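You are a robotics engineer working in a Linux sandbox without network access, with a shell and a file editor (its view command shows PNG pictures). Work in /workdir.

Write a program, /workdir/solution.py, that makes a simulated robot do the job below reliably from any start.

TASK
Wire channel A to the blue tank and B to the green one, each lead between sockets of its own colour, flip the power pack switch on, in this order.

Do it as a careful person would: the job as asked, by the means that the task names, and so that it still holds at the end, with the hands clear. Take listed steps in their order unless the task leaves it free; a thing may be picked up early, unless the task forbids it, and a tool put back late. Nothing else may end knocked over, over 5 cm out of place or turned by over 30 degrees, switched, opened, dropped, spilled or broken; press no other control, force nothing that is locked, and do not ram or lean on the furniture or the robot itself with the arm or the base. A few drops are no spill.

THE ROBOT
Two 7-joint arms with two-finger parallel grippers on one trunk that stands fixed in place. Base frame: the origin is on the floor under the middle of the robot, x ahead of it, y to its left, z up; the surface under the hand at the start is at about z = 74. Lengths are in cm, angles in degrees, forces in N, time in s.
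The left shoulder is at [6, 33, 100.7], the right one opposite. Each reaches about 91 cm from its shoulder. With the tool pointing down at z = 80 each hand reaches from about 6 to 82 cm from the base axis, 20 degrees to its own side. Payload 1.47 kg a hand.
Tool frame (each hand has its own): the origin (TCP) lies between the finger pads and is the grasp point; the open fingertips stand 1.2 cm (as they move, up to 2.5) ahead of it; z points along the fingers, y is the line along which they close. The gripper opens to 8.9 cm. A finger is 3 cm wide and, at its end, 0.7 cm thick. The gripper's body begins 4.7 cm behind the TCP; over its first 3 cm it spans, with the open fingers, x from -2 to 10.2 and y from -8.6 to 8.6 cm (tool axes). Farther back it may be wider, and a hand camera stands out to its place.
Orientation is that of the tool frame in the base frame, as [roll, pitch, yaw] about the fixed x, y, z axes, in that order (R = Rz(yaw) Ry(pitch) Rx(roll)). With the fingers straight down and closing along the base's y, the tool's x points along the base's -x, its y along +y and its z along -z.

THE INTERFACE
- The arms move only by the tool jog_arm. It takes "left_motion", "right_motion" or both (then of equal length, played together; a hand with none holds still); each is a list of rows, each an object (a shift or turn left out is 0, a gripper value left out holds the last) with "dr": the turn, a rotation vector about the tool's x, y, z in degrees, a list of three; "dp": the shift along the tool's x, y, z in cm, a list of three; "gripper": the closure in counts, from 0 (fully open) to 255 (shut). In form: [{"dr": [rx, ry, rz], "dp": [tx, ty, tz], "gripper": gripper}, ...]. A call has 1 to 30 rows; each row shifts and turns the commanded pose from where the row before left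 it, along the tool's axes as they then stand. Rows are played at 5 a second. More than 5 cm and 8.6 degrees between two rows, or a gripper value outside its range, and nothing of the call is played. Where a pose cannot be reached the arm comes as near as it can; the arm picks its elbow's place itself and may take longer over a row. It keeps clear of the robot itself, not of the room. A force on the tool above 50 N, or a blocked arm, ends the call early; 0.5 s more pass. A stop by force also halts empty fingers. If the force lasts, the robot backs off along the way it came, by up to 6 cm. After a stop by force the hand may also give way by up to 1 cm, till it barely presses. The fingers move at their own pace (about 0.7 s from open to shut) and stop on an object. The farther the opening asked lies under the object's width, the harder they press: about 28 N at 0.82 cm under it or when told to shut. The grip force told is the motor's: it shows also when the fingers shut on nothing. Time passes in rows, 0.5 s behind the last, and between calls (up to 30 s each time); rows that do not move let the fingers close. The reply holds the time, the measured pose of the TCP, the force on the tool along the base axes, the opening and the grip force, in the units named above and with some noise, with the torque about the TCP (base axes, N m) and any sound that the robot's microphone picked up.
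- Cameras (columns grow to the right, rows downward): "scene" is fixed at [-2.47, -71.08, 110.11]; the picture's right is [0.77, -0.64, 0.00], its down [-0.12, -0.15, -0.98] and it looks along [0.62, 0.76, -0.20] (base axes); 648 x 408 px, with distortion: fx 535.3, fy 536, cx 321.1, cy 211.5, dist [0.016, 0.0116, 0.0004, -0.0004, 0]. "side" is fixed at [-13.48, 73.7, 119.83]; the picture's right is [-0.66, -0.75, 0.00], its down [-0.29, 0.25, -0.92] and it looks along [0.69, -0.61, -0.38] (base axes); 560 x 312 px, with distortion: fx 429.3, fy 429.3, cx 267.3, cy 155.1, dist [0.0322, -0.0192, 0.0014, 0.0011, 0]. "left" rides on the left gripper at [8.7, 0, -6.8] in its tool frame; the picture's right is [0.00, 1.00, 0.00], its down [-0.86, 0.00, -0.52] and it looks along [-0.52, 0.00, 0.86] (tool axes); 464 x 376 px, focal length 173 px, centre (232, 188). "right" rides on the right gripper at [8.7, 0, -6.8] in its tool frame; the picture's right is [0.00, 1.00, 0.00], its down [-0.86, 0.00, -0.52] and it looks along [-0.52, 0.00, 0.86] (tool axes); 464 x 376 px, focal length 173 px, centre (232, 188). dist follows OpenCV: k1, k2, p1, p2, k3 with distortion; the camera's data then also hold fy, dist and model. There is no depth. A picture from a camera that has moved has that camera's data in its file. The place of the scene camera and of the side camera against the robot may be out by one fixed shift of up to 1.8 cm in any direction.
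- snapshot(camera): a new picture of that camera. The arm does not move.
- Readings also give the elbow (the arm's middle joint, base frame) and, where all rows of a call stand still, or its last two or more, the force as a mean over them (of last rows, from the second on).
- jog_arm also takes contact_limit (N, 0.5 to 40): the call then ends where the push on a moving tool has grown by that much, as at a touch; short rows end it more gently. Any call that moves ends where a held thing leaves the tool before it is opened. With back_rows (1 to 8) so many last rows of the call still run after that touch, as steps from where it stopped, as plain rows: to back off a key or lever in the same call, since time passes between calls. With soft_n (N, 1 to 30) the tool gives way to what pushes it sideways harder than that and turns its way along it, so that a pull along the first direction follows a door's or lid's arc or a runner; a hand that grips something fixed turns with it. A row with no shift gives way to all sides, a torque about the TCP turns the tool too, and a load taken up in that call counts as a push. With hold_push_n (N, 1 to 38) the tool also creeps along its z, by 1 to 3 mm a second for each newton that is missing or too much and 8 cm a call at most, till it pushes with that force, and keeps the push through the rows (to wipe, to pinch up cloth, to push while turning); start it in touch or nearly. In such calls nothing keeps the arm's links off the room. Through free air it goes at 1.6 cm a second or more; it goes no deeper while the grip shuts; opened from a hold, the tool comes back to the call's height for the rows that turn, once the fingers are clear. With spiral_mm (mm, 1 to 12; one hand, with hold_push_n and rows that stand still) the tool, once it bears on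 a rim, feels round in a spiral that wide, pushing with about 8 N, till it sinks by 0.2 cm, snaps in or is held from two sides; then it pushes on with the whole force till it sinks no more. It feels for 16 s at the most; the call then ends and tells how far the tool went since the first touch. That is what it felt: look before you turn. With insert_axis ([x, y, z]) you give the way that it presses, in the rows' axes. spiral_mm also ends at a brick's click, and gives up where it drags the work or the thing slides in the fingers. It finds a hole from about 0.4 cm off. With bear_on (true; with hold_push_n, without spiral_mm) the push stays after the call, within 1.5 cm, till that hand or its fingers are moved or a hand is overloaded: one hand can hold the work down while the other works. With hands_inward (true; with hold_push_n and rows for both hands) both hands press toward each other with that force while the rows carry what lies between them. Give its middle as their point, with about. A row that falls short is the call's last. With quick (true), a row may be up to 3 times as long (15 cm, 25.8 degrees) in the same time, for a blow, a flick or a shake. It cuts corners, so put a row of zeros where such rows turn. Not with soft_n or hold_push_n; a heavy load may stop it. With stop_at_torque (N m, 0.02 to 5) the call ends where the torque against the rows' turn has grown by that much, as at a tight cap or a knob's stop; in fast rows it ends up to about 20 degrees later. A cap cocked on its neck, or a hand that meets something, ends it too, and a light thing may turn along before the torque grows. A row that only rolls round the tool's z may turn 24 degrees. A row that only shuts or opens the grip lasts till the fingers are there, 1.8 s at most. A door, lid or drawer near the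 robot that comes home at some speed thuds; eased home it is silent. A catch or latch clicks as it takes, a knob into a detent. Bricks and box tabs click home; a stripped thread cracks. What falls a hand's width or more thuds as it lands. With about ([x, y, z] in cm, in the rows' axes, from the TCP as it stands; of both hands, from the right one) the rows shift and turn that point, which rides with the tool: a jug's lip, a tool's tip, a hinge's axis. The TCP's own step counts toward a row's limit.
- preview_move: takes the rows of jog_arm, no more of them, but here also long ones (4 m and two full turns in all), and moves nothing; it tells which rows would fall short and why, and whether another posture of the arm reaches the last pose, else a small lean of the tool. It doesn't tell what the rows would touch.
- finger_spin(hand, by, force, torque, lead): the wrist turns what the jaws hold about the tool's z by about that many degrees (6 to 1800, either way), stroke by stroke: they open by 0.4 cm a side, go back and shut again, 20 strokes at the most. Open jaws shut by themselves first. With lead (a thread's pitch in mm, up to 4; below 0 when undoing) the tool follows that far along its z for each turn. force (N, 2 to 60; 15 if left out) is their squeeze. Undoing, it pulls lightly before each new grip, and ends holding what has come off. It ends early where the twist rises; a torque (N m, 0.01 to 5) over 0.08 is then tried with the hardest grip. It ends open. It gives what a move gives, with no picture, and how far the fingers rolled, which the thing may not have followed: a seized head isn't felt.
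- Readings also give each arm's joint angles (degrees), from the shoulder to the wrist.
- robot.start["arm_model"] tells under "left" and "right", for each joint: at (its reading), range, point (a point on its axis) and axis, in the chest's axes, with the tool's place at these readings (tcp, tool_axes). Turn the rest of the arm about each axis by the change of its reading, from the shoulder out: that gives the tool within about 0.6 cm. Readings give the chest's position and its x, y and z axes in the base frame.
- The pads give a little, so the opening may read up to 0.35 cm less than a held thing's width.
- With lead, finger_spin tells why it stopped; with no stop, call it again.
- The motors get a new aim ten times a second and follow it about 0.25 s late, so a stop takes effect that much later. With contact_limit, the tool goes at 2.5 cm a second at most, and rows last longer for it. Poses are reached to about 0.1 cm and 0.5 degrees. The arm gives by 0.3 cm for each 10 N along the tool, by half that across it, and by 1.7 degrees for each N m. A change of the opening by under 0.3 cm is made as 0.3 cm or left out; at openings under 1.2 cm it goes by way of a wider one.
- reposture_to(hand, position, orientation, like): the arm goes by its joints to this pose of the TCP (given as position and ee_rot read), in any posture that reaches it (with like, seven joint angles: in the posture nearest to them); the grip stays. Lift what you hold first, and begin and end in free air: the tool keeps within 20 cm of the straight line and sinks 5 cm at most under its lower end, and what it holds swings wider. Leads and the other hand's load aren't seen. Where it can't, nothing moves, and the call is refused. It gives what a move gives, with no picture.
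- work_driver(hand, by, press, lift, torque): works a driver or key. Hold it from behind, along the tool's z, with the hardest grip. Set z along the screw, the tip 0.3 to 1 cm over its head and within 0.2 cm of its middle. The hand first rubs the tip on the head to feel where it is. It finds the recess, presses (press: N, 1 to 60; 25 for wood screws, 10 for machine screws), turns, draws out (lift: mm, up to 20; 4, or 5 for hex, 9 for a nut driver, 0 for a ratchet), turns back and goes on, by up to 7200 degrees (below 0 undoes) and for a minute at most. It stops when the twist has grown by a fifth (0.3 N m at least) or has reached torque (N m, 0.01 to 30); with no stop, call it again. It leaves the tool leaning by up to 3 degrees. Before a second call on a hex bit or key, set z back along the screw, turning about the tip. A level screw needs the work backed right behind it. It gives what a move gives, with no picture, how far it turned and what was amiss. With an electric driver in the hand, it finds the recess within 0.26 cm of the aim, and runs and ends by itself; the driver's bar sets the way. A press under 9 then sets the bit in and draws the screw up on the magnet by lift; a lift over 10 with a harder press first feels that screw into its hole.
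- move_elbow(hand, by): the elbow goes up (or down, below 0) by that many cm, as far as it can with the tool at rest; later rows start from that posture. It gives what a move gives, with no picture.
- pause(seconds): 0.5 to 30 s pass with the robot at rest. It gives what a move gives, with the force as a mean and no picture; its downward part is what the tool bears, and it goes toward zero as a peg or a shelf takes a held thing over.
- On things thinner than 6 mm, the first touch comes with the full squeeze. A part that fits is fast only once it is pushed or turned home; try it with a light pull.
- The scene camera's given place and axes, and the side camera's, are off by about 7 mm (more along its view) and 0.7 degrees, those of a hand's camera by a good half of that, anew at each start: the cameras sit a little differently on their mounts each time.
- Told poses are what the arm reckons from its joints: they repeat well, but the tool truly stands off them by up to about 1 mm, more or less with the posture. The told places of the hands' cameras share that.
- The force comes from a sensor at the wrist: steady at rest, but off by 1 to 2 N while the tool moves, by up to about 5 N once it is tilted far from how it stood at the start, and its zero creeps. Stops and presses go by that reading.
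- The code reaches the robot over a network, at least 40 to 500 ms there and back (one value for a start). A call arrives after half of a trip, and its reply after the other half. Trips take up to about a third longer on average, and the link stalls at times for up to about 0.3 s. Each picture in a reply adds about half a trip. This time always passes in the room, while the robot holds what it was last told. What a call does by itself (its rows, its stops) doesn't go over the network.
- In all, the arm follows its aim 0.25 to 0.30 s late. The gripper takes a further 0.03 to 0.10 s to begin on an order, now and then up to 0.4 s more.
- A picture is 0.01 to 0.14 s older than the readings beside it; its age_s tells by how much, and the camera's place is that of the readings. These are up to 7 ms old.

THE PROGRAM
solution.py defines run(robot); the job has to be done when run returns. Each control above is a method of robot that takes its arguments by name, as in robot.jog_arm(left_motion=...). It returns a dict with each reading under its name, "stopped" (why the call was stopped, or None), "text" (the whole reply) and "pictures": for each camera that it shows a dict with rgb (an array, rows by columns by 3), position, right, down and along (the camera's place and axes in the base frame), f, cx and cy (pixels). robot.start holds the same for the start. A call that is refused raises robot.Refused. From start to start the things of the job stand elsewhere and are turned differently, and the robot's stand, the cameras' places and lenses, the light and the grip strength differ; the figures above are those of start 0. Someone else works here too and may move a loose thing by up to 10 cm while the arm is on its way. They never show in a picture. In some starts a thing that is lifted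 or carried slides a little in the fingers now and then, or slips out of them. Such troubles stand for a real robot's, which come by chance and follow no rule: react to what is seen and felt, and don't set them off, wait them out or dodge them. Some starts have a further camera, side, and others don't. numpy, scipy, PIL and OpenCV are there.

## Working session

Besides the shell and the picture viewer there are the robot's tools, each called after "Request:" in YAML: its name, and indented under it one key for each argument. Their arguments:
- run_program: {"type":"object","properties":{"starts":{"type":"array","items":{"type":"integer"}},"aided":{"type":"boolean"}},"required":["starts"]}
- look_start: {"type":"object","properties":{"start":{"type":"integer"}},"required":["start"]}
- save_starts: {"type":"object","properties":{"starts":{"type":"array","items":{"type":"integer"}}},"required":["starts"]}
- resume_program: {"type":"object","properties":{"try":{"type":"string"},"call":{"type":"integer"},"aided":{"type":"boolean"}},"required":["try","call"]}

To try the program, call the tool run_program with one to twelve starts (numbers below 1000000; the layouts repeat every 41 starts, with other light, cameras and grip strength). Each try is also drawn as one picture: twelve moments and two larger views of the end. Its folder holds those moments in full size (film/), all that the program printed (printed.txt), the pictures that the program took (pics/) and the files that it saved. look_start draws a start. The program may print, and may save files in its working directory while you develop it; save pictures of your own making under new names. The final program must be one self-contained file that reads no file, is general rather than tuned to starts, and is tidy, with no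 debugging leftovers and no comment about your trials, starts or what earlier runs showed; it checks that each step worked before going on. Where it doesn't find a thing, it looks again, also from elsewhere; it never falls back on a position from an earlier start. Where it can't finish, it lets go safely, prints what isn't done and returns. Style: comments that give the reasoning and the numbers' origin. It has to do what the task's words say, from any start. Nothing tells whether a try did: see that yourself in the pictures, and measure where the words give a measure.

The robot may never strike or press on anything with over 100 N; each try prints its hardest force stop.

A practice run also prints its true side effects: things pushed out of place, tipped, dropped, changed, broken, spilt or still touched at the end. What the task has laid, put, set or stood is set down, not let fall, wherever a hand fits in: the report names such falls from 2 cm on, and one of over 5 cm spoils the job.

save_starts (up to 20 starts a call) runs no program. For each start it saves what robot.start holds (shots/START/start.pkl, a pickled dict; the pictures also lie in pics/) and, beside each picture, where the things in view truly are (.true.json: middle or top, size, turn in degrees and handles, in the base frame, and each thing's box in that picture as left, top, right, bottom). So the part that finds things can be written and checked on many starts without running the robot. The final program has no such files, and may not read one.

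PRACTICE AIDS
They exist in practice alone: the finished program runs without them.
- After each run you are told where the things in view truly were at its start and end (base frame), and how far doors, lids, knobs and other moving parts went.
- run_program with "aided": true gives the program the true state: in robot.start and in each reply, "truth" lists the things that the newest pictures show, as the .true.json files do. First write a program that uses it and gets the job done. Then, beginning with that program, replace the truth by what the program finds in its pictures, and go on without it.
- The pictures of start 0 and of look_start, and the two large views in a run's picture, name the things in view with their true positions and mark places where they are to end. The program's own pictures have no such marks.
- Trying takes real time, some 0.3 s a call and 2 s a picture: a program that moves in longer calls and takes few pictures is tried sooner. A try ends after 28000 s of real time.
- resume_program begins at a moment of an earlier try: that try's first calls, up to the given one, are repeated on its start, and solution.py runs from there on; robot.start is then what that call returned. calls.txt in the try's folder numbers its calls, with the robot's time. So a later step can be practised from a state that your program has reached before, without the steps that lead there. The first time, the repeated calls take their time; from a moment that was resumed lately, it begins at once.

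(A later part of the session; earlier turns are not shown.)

```bash
cd /workdir && wc -l src/*.py && cat src/00_head.py src/10_geom.py src/20_view.py
```

```text
   51 src/00_head.py
  178 src/10_geom.py
  288 src/20_view.py
  162 src/30_plugs.py
   97 src/40_hand.py
  100 src/50_bench.py
  309 src/60_job.py
 1185 total
"""Wire a twin power pack to two blotting tanks, then switch it on.

Each hand works on its own side. It takes a plug from above, with its camera over
the pin, looks at pin and socket in one picture and pushes the plug home by feel.
Everything is found with the hand cameras, which are calibrated first.

Lengths are in cm, angles in degrees, forces in N. The sizes of the things were
measured in calibrated pictures; those of the gripper are from its data and outline.
"""
from contextlib import suppress
from dataclasses import dataclass, field
from functools import cache
from itertools import product

import cv2
import numpy as np
from scipy.ndimage import map_coordinates
from scipy.optimize import least_squares, linear_sum_assignment, minimize
from scipy.signal import find_peaks
from scipy.spatial.transform import Rotation

UP = np.array([0.0, 0.0, 1.0])
TABLE = 74.0                    # height of the bench, from the robot's data

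# A socket is a flat coloured ring round a hole, at one height on pack and tanks.
SOCKET_Z = TABLE + 4.8
RING_OUTER, RING_INNER, HOLE = 0.95, 0.47, 0.25     # radii
PACK_SOCKETS = [("A", "black", 7.1), ("A", "red", 2.9), ("B", "black", -2.9), ("B", "red", -7.1)]
TANK_SOCKETS = [("black", 6.0), ("red", -6.0)]      # to the left of the front's middle
LID_BOTTOM = TABLE + 3.7        # a tank is coloured from here up
ROCKER_Z = TABLE + 9.7          # middle of the rocker's face
ROCKER_BACK = 2.3               # its pivot, behind the pack's front

# A plug is a square bar with a pin in front and a tapered boot behind.
BODY_LENGTH, BODY_WIDTH, PIN_LENGTH, BOOT_LENGTH = 3.0, 1.2, 1.7, 1.0
PLUG_Z = TABLE + BODY_WIDTH / 2
PIN_TIP = np.array([BODY_LENGTH / 2 + PIN_LENGTH, 0, 0])       # from the body's centre

TIP = 2.5           # nearly shut fingertips stand this far ahead of the TCP
FINGER_HALF = 1.5   # half a finger's width
WIDE = 8.9          # the full opening
TILT = 10.0         # lifts the camera over the cases, and costs little pad on the plug
HIGH = TABLE + 13.5     # fingertips at this height clear the tanks' handles by 3 cm
STAND_OFF = 7.3     # with a held pin this far from a case, the camera sees the socket
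TUG = 5.0           # a pull on a lead that does not yet drag a tank


class Trouble(Exception):
    """A step did not work; the message says which."""


# ---------------------------------------------------------------- geometry

def ahead(yaw):
    """The level unit vector of a heading."""
    return np.array([np.cos(np.radians(yaw)), np.sin(np.radians(yaw)), 0.0])


def level_axes(yaw):
    """Rows: along the heading, to its left, up."""
    return np.array([ahead(yaw), ahead(yaw + 90), UP])


def wrap(angle, middle=0.0):
    """The same angle, within half a turn of middle."""
    return (angle - middle + 180) % 360 - 180 + middle


def box(xs, ys, zs):
    """All points with these coordinates: a box's corners, or a grid."""
    return np.array(list(product(xs, ys, zs)), float)


def hull_distance(corners, points):
    """Signed distance of 2D points from the convex hull of corners; below 0 inside."""
    hull = corners[cv2.convexHull(corners.astype(np.float32), returnPoints=False)[:, 0]]
    sides = np.roll(hull, -1, axis=0) - hull
    normals = np.c_[sides[:, 1], -sides[:, 0]] / np.linalg.norm(sides, axis=1)[:, None]
    return (points @ normals.T - (hull * normals).sum(1)).max(-1)


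def make_pose(tips, yaw, tilt=TILT, lean=0.0):
    """A hand's pose: the point between the shut fingertips and three angles.

    yaw is the heading of the camera's side, tilt swings the fingers toward that
    heading, and lean rolls the hand about it.
    """
    return np.r_[tips, yaw, lean, tilt]


def shifted(pose, shift):
    return pose + np.r_[shift, 0, 0, 0]


def raised(pose, height=HIGH):
    return shifted(pose, (height - pose[2]) * UP)


def tool_frame(pose):
    """The TCP and the tool's axes (columns) of a pose."""
    axes = Rotation.from_euler("ZXY", pose[3:] * [1, 1, -1], degrees=True).as_matrix()
    axes = axes * [1, -1, -1]
    return pose[:3] - TIP * axes[:, 2], axes


def gripper_parts(opening):
    """Corner points of the gripper's convex parts, in the tool frame.

    Each finger rides on a parallelogram of 5.5 cm links, so its knuckle stands far
    out even when the jaws are nearly shut.
    """
    def joint(y, z):
        return box((-1.5, 1.5), (y - 0.8, y + 0.8), (z - 0.8, z + 0.8))

    pad = opening / 2
    swing = np.arcsin((pad - 0.9) / 5.5)
    tip = 5.5 * np.cos(swing) - 3.0
    inner, outer = joint(pad + 1.1, tip - 4.6), joint(pad + 2.6, tip - 6.1)
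    knuckle = joint(3.5 + 5 * np.sin(swing + 0.33), 5 * np.cos(swing + 0.33) - 9.1)
    half = [box((-1.5, 1.5), (pad, pad + 0.8), (tip - 4.2, tip)),
            box((-0.9, 0.9), (pad, pad + 1.5), (tip - 4.2, tip - 1.3)),
            np.r_[inner, outer, joint(2.0, -7.6)],
            np.r_[outer, knuckle, joint(3.5, -9.1)]]
    body = np.r_[box((-2.2, 2.2), (-4.2, 4.2), (-4.5,)), box((-3.8, 3.8), (-5.3, 5.3), (-9.0,))]
    return half + [part * [1, -1, 1] for part in half] + [body]


@cache
def hand_points(opening):
    """Points all over the gripper, its camera and the box on its back, in the tool frame."""
    parts = gripper_parts(opening) + [box((7.2, 11.4), (-2.1, 2.1), (-9.9, -5.7)),
                                      box((-7, 4), (-3, 3), (-18, -10))]
    mixes = np.linspace(0, 0.5, 4)[:, None, None, None]
    points = [(mixes * part + (1 - mixes) * part[:, None]).reshape(-1, 3) for part in parts]
    return np.unique((np.concatenate(points) * 4).round(), axis=0) / 4


# ---------------------------------------------------------------- the things

# A plug's convex parts in its own axes: body, boot with the cable's stiff end, pin.
PLUG_PARTS = [box((-1.5, 1.5), (-0.6, 0.6), (-0.6, 0.6)),
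              np.r_[box((-1.5,), (-0.36, 0.36), (-0.2, 0.2)), box((-3.2,), (-0.15, 0.15), (-0.2, 0))],
              box((1.5, 3.2), (-0.2, 0.2), (-0.2, 0.2))]


@dataclass(eq=False)
class Case:
    """The pack or a tank. Its own axes: into its front, to the left, up."""
    name: str
    size: tuple                 # depth, width, height
    place: np.ndarray = None    # x and y of the middle of its front, heading into it
    sockets: list = field(default_factory=list)

    def to_base(self, points, place=None):
        """Points given in the case's axes (heights from the floor), in the base frame."""
        x, y, yaw = self.place if place is None else place
        return np.asarray(points) @ level_axes(yaw) + [x, y, 0]

    def to_own(self, points):
        return (points - [*self.place[:2], 0]) @ level_axes(self.place[2]).T

    def corners(self, place=None, bottom=TABLE, margin=0.0):
        depth, width, height = self.size
        half = width / 2 + margin
        return self.to_base(
            box((-margin, depth + margin), (-half, half), (bottom, TABLE + height)), place)

    def distance(self, points):
        """Distance from the case, from what stands on its top and from its plugs."""
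        depth, width, height = self.size
        top = TABLE + height
        knob = ROCKER_BACK if self.name == "pack" else depth / 2    # rocker or handle
        solids = [((0, -width / 2, TABLE), (depth, width / 2, top)),
                  ((knob - 1.6, -2.6, top), (knob + 1.6, 2.6, top + 1.2))]
        solids += [((-BODY_LENGTH - BOOT_LENGTH, s.left - 0.6, SOCKET_Z - 0.6),
                    (0, s.left + 0.6, SOCKET_Z + 0.6)) for s in self.sockets if s.plug]
        own = self.to_own(points)
        return np.min([np.linalg.norm(own - np.clip(own, low, high), axis=-1)
                       for low, high in solids], axis=0)


@dataclass(eq=False)
class Socket:
    case: Case
    name: str
    colour: str
    left: float                 # from the middle of the front
    plug: object = None         # the plug that is home in it

    def mouth(self, place=None):
        return self.case.to_base([0, self.left, SOCKET_Z], place)

    def seated(self):
        """The centre of a plug that is home in it."""
        return self.case.to_base([-BODY_LENGTH / 2, self.left, SOCKET_Z])

    def overhangs(self, plug):
        """Whether a lead in this socket would hang over a plug on the bench."""
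        into, left, _ = self.case.to_own(plug.centre)
        return into > -10 and abs(left - self.left) < 4.5


@dataclass(eq=False)
class Plug:
    colour: str
    centre: np.ndarray          # of the body
    yaw: float                  # where the pin points
    score: float = 0.0          # how well it matched the picture, up to about 1
    missed: int = 0             # looks at its place since it was last seen there

    def distance(self, points):
        """Distance from the plug, taken as a round bar; below 0 inside."""
        own = (points - self.centre) @ level_axes(self.yaw).T
        return np.linalg.norm(own - np.clip(own, [-1.5, 0, 0], [2, 0, 0]), axis=-1) - BODY_WIDTH / 2


@dataclass
class Grip:
    """How a plug sits in a hand."""
    pose: np.ndarray            # of the hand when it took the plug
    opening: float              # of the jaws before they shut
    square: bool                # a level plug in the usual grip: fit to be plugged in
    centre: np.ndarray = None   # of the plug, in the tool frame
    axes: np.ndarray = None     # of the plug (rows), in the tool frame

    def to_tool(self, points):
        return self.centre + np.asarray(points) @ self.axes


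# ---------------------------------------------------------------- pictures

# The hand camera as specified: its place, and the columns right, down and along.
CAMERA_PLACE = np.array([8.65, 0.0, -6.8])
CAMERA_AXES = Rotation.from_euler("xyz", [-31.15, 0, 90], degrees=True).as_matrix()

# Straight pieces of one open finger's outline (tool frame), with a count of samples.
# Walking along them in the picture, the dark finger is on the right.
FINGER_EDGES = [((1.499, -5.211, 0.201), (1.513, -5.194, 0.950), 6),
                ((1.455, -5.020, 1.118), (1.454, -4.720, 1.118), 3),
                ((1.100, -4.492, 1.142), (-1.100, -4.492, 1.133), 12),
                ((-1.380, -4.432, 0.799), (-1.412, -4.446, -2.001), 16),
                ((1.050, -6.969, -4.244), (1.018, -6.372, -3.613), 12)]


class Camera:
    """A hand's pinhole camera. error is its mount's shift and turn, in its own axes."""

    def __init__(self, picture):
        self.focal = picture["f"]
        self.centre = np.array([picture["cx"], picture["cy"]]) - 0.5    # in pixel indices
        self.error = np.zeros(6)

    def mount(self):
        turn = Rotation.from_rotvec(self.error[3:], degrees=True).as_matrix()
        return CAMERA_PLACE + CAMERA_AXES @ self.error[:3], CAMERA_AXES @ turn

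    def project(self, points):
        """Pixels of points given in the tool frame."""
        place, axes = self.mount()
        seen = (points - place) @ axes
        return self.focal * seen[..., :2] / np.maximum(seen[..., 2:], 0.5) + self.centre

    def finger_outline(self, shifts=0.0):
        """Pixels on both open fingers' outlines, and the outward normals there."""
        points = np.concatenate([np.linspace(a, b, n) for a, b, n in FINGER_EDGES])
        ways = np.concatenate([[np.subtract(b, a)] * n for a, b, n in FINGER_EDGES])
        points = np.r_[points, points * [1, -1, 1]] - shifts
        pixels = self.project(points)
        ways = self.project(points + 0.01 * np.r_[ways, ways * [-1, 1, -1]]) - pixels
        ways /= np.linalg.norm(ways, axis=-1, keepdims=True)
        return pixels, ways[..., ::-1] * [1, -1]

    def search_mount(self, rgb):
        """Shift the mount to where the fingers' outline has most contrast, coarse to fine."""
        grey = np.log(rgb.max(2) + np.float32(20))
        for step, count, reach in ((0.15, 12, 3.0), (0.04, 5, 1.5)):
            smooth = cv2.GaussianBlur(grey, (0, 0), reach / 2)
            line = step * np.arange(-count, count + 1)
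            shifts = box(line, line, line)
            pixels, normals = self.finger_outline((shifts @ CAMERA_AXES.T)[:, None])
            outside, inside = (sample(smooth, pixels + s * normals) for s in (reach, -reach))
            self.error[:3] += shifts[np.minimum(outside - inside, 1.0).mean(1).argmax()]

    def finger_edges(self, rgb):
        """The outline as seen, to a fraction of a pixel, and which samples are sound."""
        pixels, normals = self.finger_outline()
        steps = np.arange(-4, 4.01, 0.25)
        lines = pixels[:, None] + steps[:, None] * normals[:, None]
        grey = cv2.GaussianBlur(rgb.mean(2), (0, 0), 0.7)
        slope = np.gradient(sample(grey, lines, order=3), axis=1)
        weight = np.clip(slope - slope.max(1, keepdims=True) / 2, 1e-9, None)
        found = pixels + (weight @ steps / weight.sum(1))[:, None] * normals
        return found, (slope.max(1) > 2) & within(rgb, pixels, 4)


def sample(image, pixels, order=1):
    return map_coordinates(image, [pixels[..., 1], pixels[..., 0]], order=order, mode="nearest")


def within(image, pixels, margin=0):
    size = np.array(image.shape[1::-1])
    return ((pixels >= margin) & (pixels <= size - 1 - margin)).all(-1)


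def disc(diameter):
    size = int(diameter) | 1
    return cv2.getStructuringElement(cv2.MORPH_ELLIPSE, (size, size))


def tint(rgb, colour):
    """How strongly pixels are red, green or blue: near 0 for grey, over 0.2 for the paints."""
    red, green, blue = np.moveaxis(rgb.astype(np.float32), -1, 0)
    excess = {"red": red - np.maximum(green, blue), "green": green - np.maximum(red, blue),
              "blue": blue - (red + green) / 2}[colour]
    return excess / (red + green + blue + 30)    # the 30 quiets the grain in dark places


class View:
    """A hand camera's picture, with the tool's frame at that moment."""

    def __init__(self, camera, rgb, tcp, axes, opening):
        self.camera, self.rgb, self.tcp, self.axes, self.opening = camera, rgb, tcp, axes, opening

    def eye(self):
        return self.tcp + self.axes @ self.camera.mount()[0]

    def project(self, points):
        return self.camera.project((points - self.tcp) @ self.axes)

    def drop(self, pixels, z):
        """Where the rays through these pixels meet the level plane at height z."""
        flat = (np.asarray(pixels, float) - self.camera.centre) / self.camera.focal
        rays = np.insert(flat, 2, 1.0, axis=-1) @ (self.axes @ self.camera.mount()[1]).T
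        eye = self.eye()
        return eye + rays * (z - eye[2]) / np.minimum(rays[..., 2:], -0.05)

    def clear(self):
        """Mask of the pixels that the gripper does not cover."""
        mask = np.ones(self.rgb.shape[:2], np.uint8)
        for part in gripper_parts(self.opening):
            outline = self.camera.project(part).round().astype(np.int32)
            cv2.fillConvexPoly(mask, cv2.convexHull(outline), 0)
        return cv2.erode(mask, disc(5), borderValue=0)

    def unwarp(self, points, image=None):
        """The picture, or a mask of its size, sampled at a 2D grid of points in space."""
        image = self.rgb if image is None else image
        pixels = self.project(points).astype(np.float32)
        return cv2.remap(image.astype(np.float32), pixels, None, cv2.INTER_LINEAR)


def plane(origin, across, down, columns, rows):
    """A grid of points in space: origin + column * across + row * down."""
    return origin + columns[None, :, None] * across + rows[:, None, None] * down


# ---------------------------------------------------------------- finding the cases

def paint_edge(view, colour):
    """Pixels on the edge of the largest patch of a paint, but not where something cuts it off."""
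    mask = (tint(cv2.GaussianBlur(view.rgb, (0, 0), 0.8), colour) > 0.11).astype(np.uint8)
    mask = cv2.morphologyEx(cv2.morphologyEx(mask, cv2.MORPH_CLOSE, disc(7)),    # cables, letters
                            cv2.MORPH_OPEN, disc(7))
    contours = cv2.findContours(mask, cv2.RETR_EXTERNAL, cv2.CHAIN_APPROX_NONE)[0]
    pixels = max(contours, key=cv2.contourArea, default=np.zeros((0, 1, 2), int))[:, 0]
    return pixels[sample(cv2.erode(view.clear(), disc(3)), pixels, order=0) > 0]


def find_tank(tank, views):
    """A tank's place, from its lid's silhouette fitted to the paint; None if it doesn't fit."""
    view, edge = max(((view, paint_edge(view, tank.name)) for view in views),
                     key=lambda item: len(item[1]))
    outline = view.drop(edge, TABLE + tank.size[2])[:, :2]
    if len(edge) < 100 or cv2.contourArea(outline.astype(np.float32)) < 150:    # a lid has 260 cm2
        return None

    def misfit(place):
        return hull_distance(view.project(tank.corners(place, LID_BOTTOM)), edge)

    limits = np.array([np.inf, np.inf, 80])     # the sockets face the robot
    fit = min((least_squares(misfit, [*outline.mean(0) - 5 * ahead(yaw)[:2], yaw],
                             bounds=(-limits, limits), loss="cauchy") for yaw in (-40, 0, 40)),
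              key=lambda result: result.cost)
    return fit.x if np.median(np.abs(fit.fun)) < 2.5 else None


def pack_front():
    """Points on the pack (own axes) and their colours: labels, rings and rocker on grey."""
    front = box((0,), np.arange(-9.9, 10, 0.6), SOCKET_Z + np.arange(-1.5, 4, 0.6))
    top = box(np.arange(1, 4, 0.6), np.arange(-3, 3.1, 0.6), (ROCKER_Z,))
    points = np.r_[front, top]
    left, above = points[:, 1], points[:, 2] - SOCKET_Z
    colours = np.full(points.shape, 1.0, np.float32)
    colours[(np.abs(np.abs(left) - 5) < 3.5) & (np.abs(above - 2.6) < 1)] = 0.35, 0.5, 0.75
    colours[(points[:, 0] > 0) & (np.abs(left) < 1)] = 0.3, 0.8, 0.4
    for _, colour, middle in PACK_SOCKETS:
        ring = np.hypot(left - middle, above) < RING_OUTER
        colours[ring] = (1, 0.45, 0.45) if colour == "red" else 0.4
    return points, colours


def find_pack(pack, views):
    """The pack's place: where on the bench its front matches best. None if nowhere well."""
    points, colours = pack_front()
    masks = [view.clear() for view in views]

    def match(spots, yaw):
        front = spots[:, None] + points @ level_axes(yaw)
        total, weight = 0.0, 0.3        # the 0.3 counts against a front that is barely seen
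        for view, mask in zip(views, masks):
            shown = view.unwarp(front, mask) * ((spots - view.eye()) @ ahead(yaw) > 6)[:, None]
            total += shown.mean(1) * correlation(view.unwarp(front), colours, shown[..., None])
            weight += shown.mean(1)
        return total / weight

    def mismatch(place):
        return -match(np.array([[place[0], place[1], 0]]), place[2])[0]

    spots = box(range(38, 82), range(-26, 27), (0,))
    guesses = [np.r_[spots[match(spots, yaw).argmax(), :2], yaw] for yaw in range(-36, 37, 6)]
    place, cost = min((refine(mismatch, guess, [0.5, 0.5, 3]) for guess in guesses),
                      key=lambda result: result[1])
    return place if cost < -0.5 else None


def correlation(seen, model, weight):
    """Weighted normalised correlation over the last two axes: points and channels."""
    weight = weight + np.float32(1e-6)
    seen, model = (a - (a * weight).sum(-2, keepdims=True) / weight.sum(-2, keepdims=True)
                   for a in (seen, model))
    both, first, second = ((a * b * weight).sum((-1, -2))
                           for a, b in ((seen, model), (seen, seen), (model, model)))
    return both / np.sqrt(first * second + 1e-9)


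def refine(cost, guess, steps):
    """The nearest minimum of a cost, and its value."""
    simplex = np.r_[np.zeros((1, len(steps))), np.eye(len(steps))]
    fit = minimize(lambda scaled: cost(guess + scaled * steps), simplex[0], method="Nelder-Mead",
                   options={"initial_simplex": simplex, "xatol": 0.05, "fatol": 1e-3})
    return guess + fit.x * steps, fit.fun


def find_ring(view, socket, reach):
    """The pixel of an empty socket's middle, within reach of where it is expected, or None."""
    yaw, step, radius = socket.case.place[2], 0.04, RING_OUTER + 0.2
    sight = socket.mouth() - view.eye()
    if sight @ ahead(yaw) < 0.2 * np.linalg.norm(sight):    # the front is seen edge-on
        return None
    half, margin = int(radius / step), int(reach / step)
    line = step * np.arange(-half - margin, half + margin + 1)
    front = plane(socket.mouth(), ahead(yaw - 90), -UP, line, line)
    rgb = view.unwarp(front)
    # Red and black rings both lack green and blue; the fronts all have one of them.
    light = rgb[..., 1] + rgb[..., 2]
    away = np.hypot(*np.meshgrid(line[margin:-margin], line[margin:-margin]))
    ring = (away < RING_OUTER) & (away > RING_INNER)
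    model = cv2.GaussianBlur(1 - (ring | (away < HOLE)).astype(np.float32), (0, 0), 1.5)
    scores = cv2.matchTemplate(light, model, cv2.TM_CCOEFF_NORMED,
                               mask=(away < radius).astype(np.float32))
    shown = cv2.matchTemplate(view.unwarp(front, view.clear()), ring.astype(np.float32),
                              cv2.TM_CCORR) / ring.sum()
    scores = np.where((shown > 0.97) & np.isfinite(scores), scores, 0)
    row, column = np.unravel_index(scores.argmax(), scores.shape)
    if scores[row, column] < 0.6 or not 0 < min(row, column) <= max(row, column) < 2 * margin:
        return None
    paint = rgb[row:row + len(ring), column:column + len(ring)][ring].mean(0)
    if (tint(paint, "red") > 0.06) != (socket.colour == "red"):
        return None
    return view.project(front[row + half, column + half])


def align(view, socket):
    """Correct a case's place by its empty rings in a view. Tells whether this socket's is seen."""
    case = socket.case
    rings = {other: find_ring(view, other, 2.0) for other in case.sockets if not other.plug}
    if rings[socket] is None:
        return False

    def misfit(place):
        # This ring decides the position; the others and the old place only the heading.
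        return np.concatenate(
            [(view.project(other.mouth(place)) - pixel) / (0.1 if other is socket else 1.0)
             for other, pixel in rings.items() if pixel is not None]
            + [(place - case.place) / [1, 1, 2]])

    case.place = least_squares(misfit, case.place, loss="soft_l1").x
    return True


def calibrate(camera, views, cases=()):
    """Fit a camera's mount, and the cases' places, to its open-handed views.

    The fingers fix the mount's shift. Rings seen from several sides fix its turn.
    """
    for reach in (1.2, 0.5):
        edges = [camera.finger_edges(view.rgb) for view in views]
        rings = [(view, socket, find_ring(view, socket, reach))
                 for view in views for case in cases for socket in case.sockets]
        rings = [ring for ring in rings if ring[2] is not None]
        before = np.array([case.place for case in cases]).reshape(-1, 3)

        def misfit(values):
            camera.error, bloom, places = values[:6].copy(), values[6], values[7:].reshape(-1, 3)
            for case, place in zip(cases, places):
                case.place = place.copy()
            pixels, normals = camera.finger_outline()
            # Each term is divided by its scatter; bloom is how far light eats into dark edges.
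            return np.concatenate(
                [(((pixels - found) * normals).sum(1) + bloom)[sound] / 0.4
                 for found, sound in edges]
                + [(view.project(socket.mouth()) - pixel) / 0.4 for view, socket, pixel in rings]
                + [camera.error[3:] / 0.3, [bloom / 0.15], ((places - before) / [1, 1, 3]).ravel()])

        misfit(least_squares(misfit, np.r_[camera.error, 0, before.ravel()], loss="soft_l1").x)
```

```bash
cd /workdir && cat src/30_plugs.py src/40_hand.py
```

```text
# ---------------------------------------------------------------- finding the plugs

class TopView:
    """A picture redrawn as seen from straight above, true to scale at one height.

    shown masks the cells that the camera sees. paint holds, for each colour of lead,
    how surely a cell shows it (0 to 1), and taken marks cables and plugs of any colour.
    """
    CELL = 0.125

    def __init__(self, view, middle, reach, solids, edge=0.0):
        self.eye = view.eye()
        line = np.arange(-reach, reach, self.CELL)
        self.points = plane(middle, ahead(0), ahead(90), line, line)
        # Seen flatter than 30 degrees, a plug's height smears its outline too much.
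        sight = self.points - self.eye
        steep = -sight[..., 2] > 0.5 * np.linalg.norm(sight, axis=-1)
        clear = view.unwarp(self.points, view.clear()) > 0.99
        self.shown = (steep & clear & (self.points[..., 0] > edge)).astype(np.uint8)
        for solid in solids:
            cv2.fillConvexPoly(self.shown, cv2.convexHull(self.cells(self.shadow(solid))), 0)
        rgb = cv2.GaussianBlur(view.unwarp(self.points), (0, 0), 0.7)
        # The bench's own colour near each cell: the opening removes the pins' glints.
        bench = cv2.morphologyEx(rgb * self.shown[..., None], cv2.MORPH_OPEN, disc(0.8 / self.CELL))
        bench = cv2.dilate(bench, np.ones((round(3 / self.CELL),) * 2)) + 1
        red = np.clip(tint(rgb, "red") / 0.2 - 0.3, 0, 1)
        # Shadows keep over half of the bench's brightness, black plastic about a quarter.
        black = np.clip((0.7 - rgb.max(2) / bench.max(2)) / 0.35, 0, 1) * np.clip(1 - 3 * red, 0, 1)
        self.paint = {"red": red * self.shown, "black": black * self.shown}
        self.taken = (rgb[..., 1] < 0.58 * bench[..., 1]).astype(np.uint8)   # both lack green

    def shadow(self, points):
        """Where points in space appear in this plane."""
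        sight = points - self.eye
        depth = self.points[0, 0, 2] - self.eye[2]
        return (self.eye + sight * depth / np.minimum(sight[..., 2:], -0.3))[..., :2]

    def cells(self, points):
        """Column and row of points in this plane."""
        return ((points[..., :2] - self.points[0, 0, :2]) / self.CELL).round().astype(np.int32)

    def at(self, layer, points):
        """A layer's values at points in this plane; 0 outside it."""
        cells = self.cells(points)
        return sample(layer, cells, order=0) * within(layer, cells)

    def shows(self, plug):
        """Whether the camera sees nearly all of the place of this plug."""
        outline = box(np.linspace(-2.5, 2.5, 9), (-0.8, 0, 0.8), (0,))
        return self.at(self.shown, plug.centre + outline @ level_axes(plug.yaw)).mean() > 0.85

    def matcher(self, colour, near):
        """A function that tells how well a plug at (x, y, yaw) matches what is seen near here."""
        window = np.linalg.norm(self.points[..., :2] - near[:2], axis=-1) < 4.2
        points, shown = self.points[window][:, :2], self.shown[window]
        seen = self.paint[colour][window]

        def match(place):
            centre = [place[0], place[1], self.points[0, 0, 2]]
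            body, tail, pin = (hull_distance(self.shadow(centre + part @ level_axes(place[2])),
                                             points) for part in PLUG_PARTS)
            away = np.minimum(body, tail)
            around = np.clip((0.8 - np.minimum(away, pin)) / 0.2, 0, 1)
            model = np.clip(0.5 - away / 0.25, 0, 1)
            agreement = correlation(seen[:, None], model[:, None], (around * shown)[:, None])
            # A shadow can have a plug's shape, but not its depth of colour.
            return agreement * min(1.0, 1.5 * (seen @ model) / (model.sum() + 1))

        return match

    def plugs(self, colour):
        """The plugs of a colour that lie in this plane, best first."""
        thick = cv2.morphologyEx(self.paint[colour], cv2.MORPH_OPEN, disc(0.85 / self.CELL))
        thick = cv2.GaussianBlur(thick, (0, 0), 0.7 / self.CELL)
        peaks = (thick == cv2.dilate(thick, disc(1.6 / self.CELL))) & (thick > 0.25) & (thick < 0.97)
        found = []
        for seed in self.points[peaks][np.argsort(-thick[peaks])][:16]:
            match = self.matcher(colour, seed)
            yaw = max(range(0, 360, 20), key=lambda yaw: match([*seed[:2], yaw]))
            place, cost = min((refine(lambda place: -match(place), np.r_[seed[:2], yaw + flip],
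                                      [0.3, 0.3, 8]) for flip in (0, 180)), key=lambda fit: fit[1])
            found.append(Plug(colour, np.r_[place[:2], seed[2]], wrap(place[2]), -cost))
        plugs = []
        for plug in sorted(found, key=lambda plug: -plug.score):
            if plug.score > 0.55 and all(other.distance(plug.centre) > 0.3 for other in plugs):
                plugs.append(plug)
        return [plug for plug in plugs if self.shows(plug)]


def find_edge(views, limit):
    """The x of the bench's near edge: the last line before limit with a step in colour all along."""
    xs = np.arange(12, limit, 0.5)
    grid = plane(TABLE * UP, ahead(0), ahead(90), xs, np.arange(-40.0, 41))
    tone = np.concatenate([np.log(view.unwarp(grid) + 10) for view in views])
    tone = np.dstack([tone.mean(2) / 8, tone[..., 0] - tone[..., 1]])    # hue counts most
    steps = np.percentile(np.linalg.norm(tone[:, 2:] - tone[:, :-2], axis=2), 35, axis=0)
    lines = find_peaks(steps, height=0.035, distance=5)[0]      # grain gives about 0.01
    return xs[lines[-1] + 1] if len(lines) else None


def count_plugs(tops, colour):
    """The plugs of a colour that these views agree on, best supported first."""
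    sightings = [top.plugs(colour) for top in tops]

    def support(plug):
        return sum(max((other.score - 0.4 for other in seen if other.distance(plug.centre) < 0.5),
                       default=-0.2 * top.shows(plug)) for top, seen in zip(tops, sightings))

    plugs = []
    for plug in sorted(sum(sightings, []), key=lambda plug: -plug.score):
        if support(plug) > 0.3 and all(other.distance(plug.centre) > 0.5 for other in plugs):
            plugs.append(plug)
    return sorted(plugs, key=support, reverse=True)


def unlikeness(first, second):
    """How far two plugs are from lying alike; 5 cm count as much as 60 degrees."""
    return (np.sum((first.centre - second.centre) ** 2) / 25
            + (wrap(first.yaw - second.yaw) / 60) ** 2)


def pair_up(plugs):
    """Four plugs of a colour as two leads, the left one first.

    A lead lies doubled, so its plugs are side by side and its loop is behind them.
    """
    a, b, c, d = plugs
    leads = min(([[a, b], [c, d]], [[a, c], [b, d]], [[a, d], [b, c]]),
                key=lambda leads: sum(unlikeness(*lead) for lead in leads))
    return sorted(leads, key=lambda lead: -sum((p.centre - 12 * ahead(p.yaw))[1] for p in lead))


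def follow(plugs, top):
    """Update known plugs from a new view, each by the sighting most like it. Returns those seen."""
    updated = []
    for colour in {plug.colour for plug in plugs}:
        known, seen = [plug for plug in plugs if plug.colour == colour], top.plugs(colour)
        for plug in known:
            plug.missed += top.shows(plug)
        # A plug may also stay unseen, but the longer it is missed the farther it may have gone.
        costs = [[unlikeness(plug, other) + 10 * max(0.85 - other.score, 0) for other in seen]
                 + [1 + 9 * plug.missed] * len(known) for plug in known]
        for plug, choice in zip(known, linear_sum_assignment(costs)[1]):
            if choice < len(seen):
                plug.centre, plug.yaw, plug.missed = seen[choice].centre, seen[choice].yaw, 0
                updated.append(plug)
    return updated


def slide_in_hand(view, grip):
    """How far a held plug's front face seems to be ahead of where it was gripped, or None."""
    along = np.arange(-1.0, 1.5, 0.02)
    # The camera sees the front face's lower edge against the bench, beside the pin.
    edge = plane(np.array([BODY_LENGTH, 0, -BODY_WIDTH]) / 2, ahead(0), ahead(90),
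                 along, np.array([-0.42, -0.34, 0.34, 0.42]))
    green = view.unwarp(view.tcp + grip.to_tool(edge) @ view.axes.T)[..., 1].mean(0)
    dark, light = np.percentile(green, [10, 90])
    if light < 1.6 * dark or green[0] > (dark + light) / 2:
        return None
    return along[np.argmax(green > (dark + light) / 2)]


# ---------------------------------------------------------------- the hands

class Hand:
    """One arm with its gripper and camera. Both hands share the newest readings."""

    def __init__(self, robot, readings, name):
        self.robot, self.readings, self.name = robot, readings, name
        self.side = 1 if name == "left" else -1
        self.camera = Camera(robot.start["pictures"][name])

    def read(self, key):
        return np.array(self.readings[f"{self.name}_{key}"], float)

    def frame(self):
        axes = Rotation.from_euler("xyz", self.read("ee_rot"), degrees=True).as_matrix()
        return self.read("position"), axes

    def within_wrist(self, yaw):
        """The heading as the wrist can reach it: its dead spot is behind, on the outside."""
        return wrap(yaw, -25 * self.side)

    def pose(self):
        tcp, axes = self.frame()
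        yaw, lean, tilt = Rotation.from_matrix(axes * [1, -1, -1]).as_euler("ZXY", degrees=True)
        return make_pose(tcp + TIP * axes[:, 2], self.within_wrist(yaw), -tilt, lean)

    def path(self, poses):
        """Poses from here through the given ones, no more than a row's length apart."""
        path = [self.pose()]
        for pose in poses:
            change = np.r_[pose[:3], self.within_wrist(pose[3]), pose[4:]] - path[-1]
            turn = np.linalg.norm(change[3:])
            count = int(max(np.linalg.norm(change[:3]) / 4, turn / 6.8)) + 1
            path += list(np.linspace(path[-1], path[-1] + change, count + 1)[1:])
        return path

    def rows(self, poses):
        frames = [tool_frame(pose) for pose in self.path(poses)]
        return [{"dp": ((end - start) @ axes).tolist(),
                 "dr": Rotation.from_matrix(axes.T @ turned).as_rotvec(degrees=True).tolist()}
                for (start, axes), (end, turned) in zip(frames, frames[1:])]

    def note(self, reply):
        self.readings.update(reply, heard=reply.get("heard") or "")

    def play(self, rows, **options):
        """Play rows, 30 to a call. Tells whether they ran to their end."""
        for first in range(0, len(rows), 30):
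            motion = {f"{self.name}_motion": rows[first:first + 30]}
            self.note(self.robot.jog_arm(**motion, **options))
            if self.readings["stopped"]:
                return False
        return True

    def is_at(self, pose):
        miss = self.pose() - pose
        return np.linalg.norm(miss[:3]) < 0.8 and np.abs(wrap(miss[3:])).max() < 4

    def move(self, *poses, **options):
        """Go through poses. Tells whether the hand arrived."""
        return self.play(self.rows(poses), **options) and self.is_at(poses[-1])

    def rise(self):
        if self.pose()[2] < HIGH - 1:
            self.move(raised(self.pose()))

    def travel(self, pose):
        """Go, above everything on the bench, to a high pose. Tells whether the hand arrived."""
        self.rise()
        if not self.move(pose):
            tcp, axes = tool_frame(pose)
            angles = Rotation.from_matrix(axes).as_euler("xyz", degrees=True)
            with suppress(self.robot.Refused):      # another posture of the arm may reach it
                self.note(self.robot.reposture_to(hand=self.name, position=tcp.tolist(),
                                                  orientation=angles.tolist()))
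        return self.is_at(pose)

    def park(self):
        """Go where the hand is out of the other's way and out of its pictures."""
        self.travel(make_pose([36, 42 * self.side, 100], -90 * self.side))

    def nudge(self, shift, step=1.0, **options):
        """Shift the commanded pose along the base axes: finer than move, and right under load."""
        count = int(np.linalg.norm(shift) / step) + 1
        return self.play([{"dp": (shift @ self.frame()[1] / count).tolist()}] * count, **options)

    def holds(self):
        return self.read("opening") > 0.25 and self.read("grip_force") > 5

    def grip(self, opening):
        self.play([{"gripper": round(255 * (1 - opening / WIDE))}])

    def look(self):
        rgb = self.robot.snapshot(camera=self.name)["pictures"][self.name]["rgb"]
        return View(self.camera, rgb, *self.frame(), float(self.read("opening")))
```

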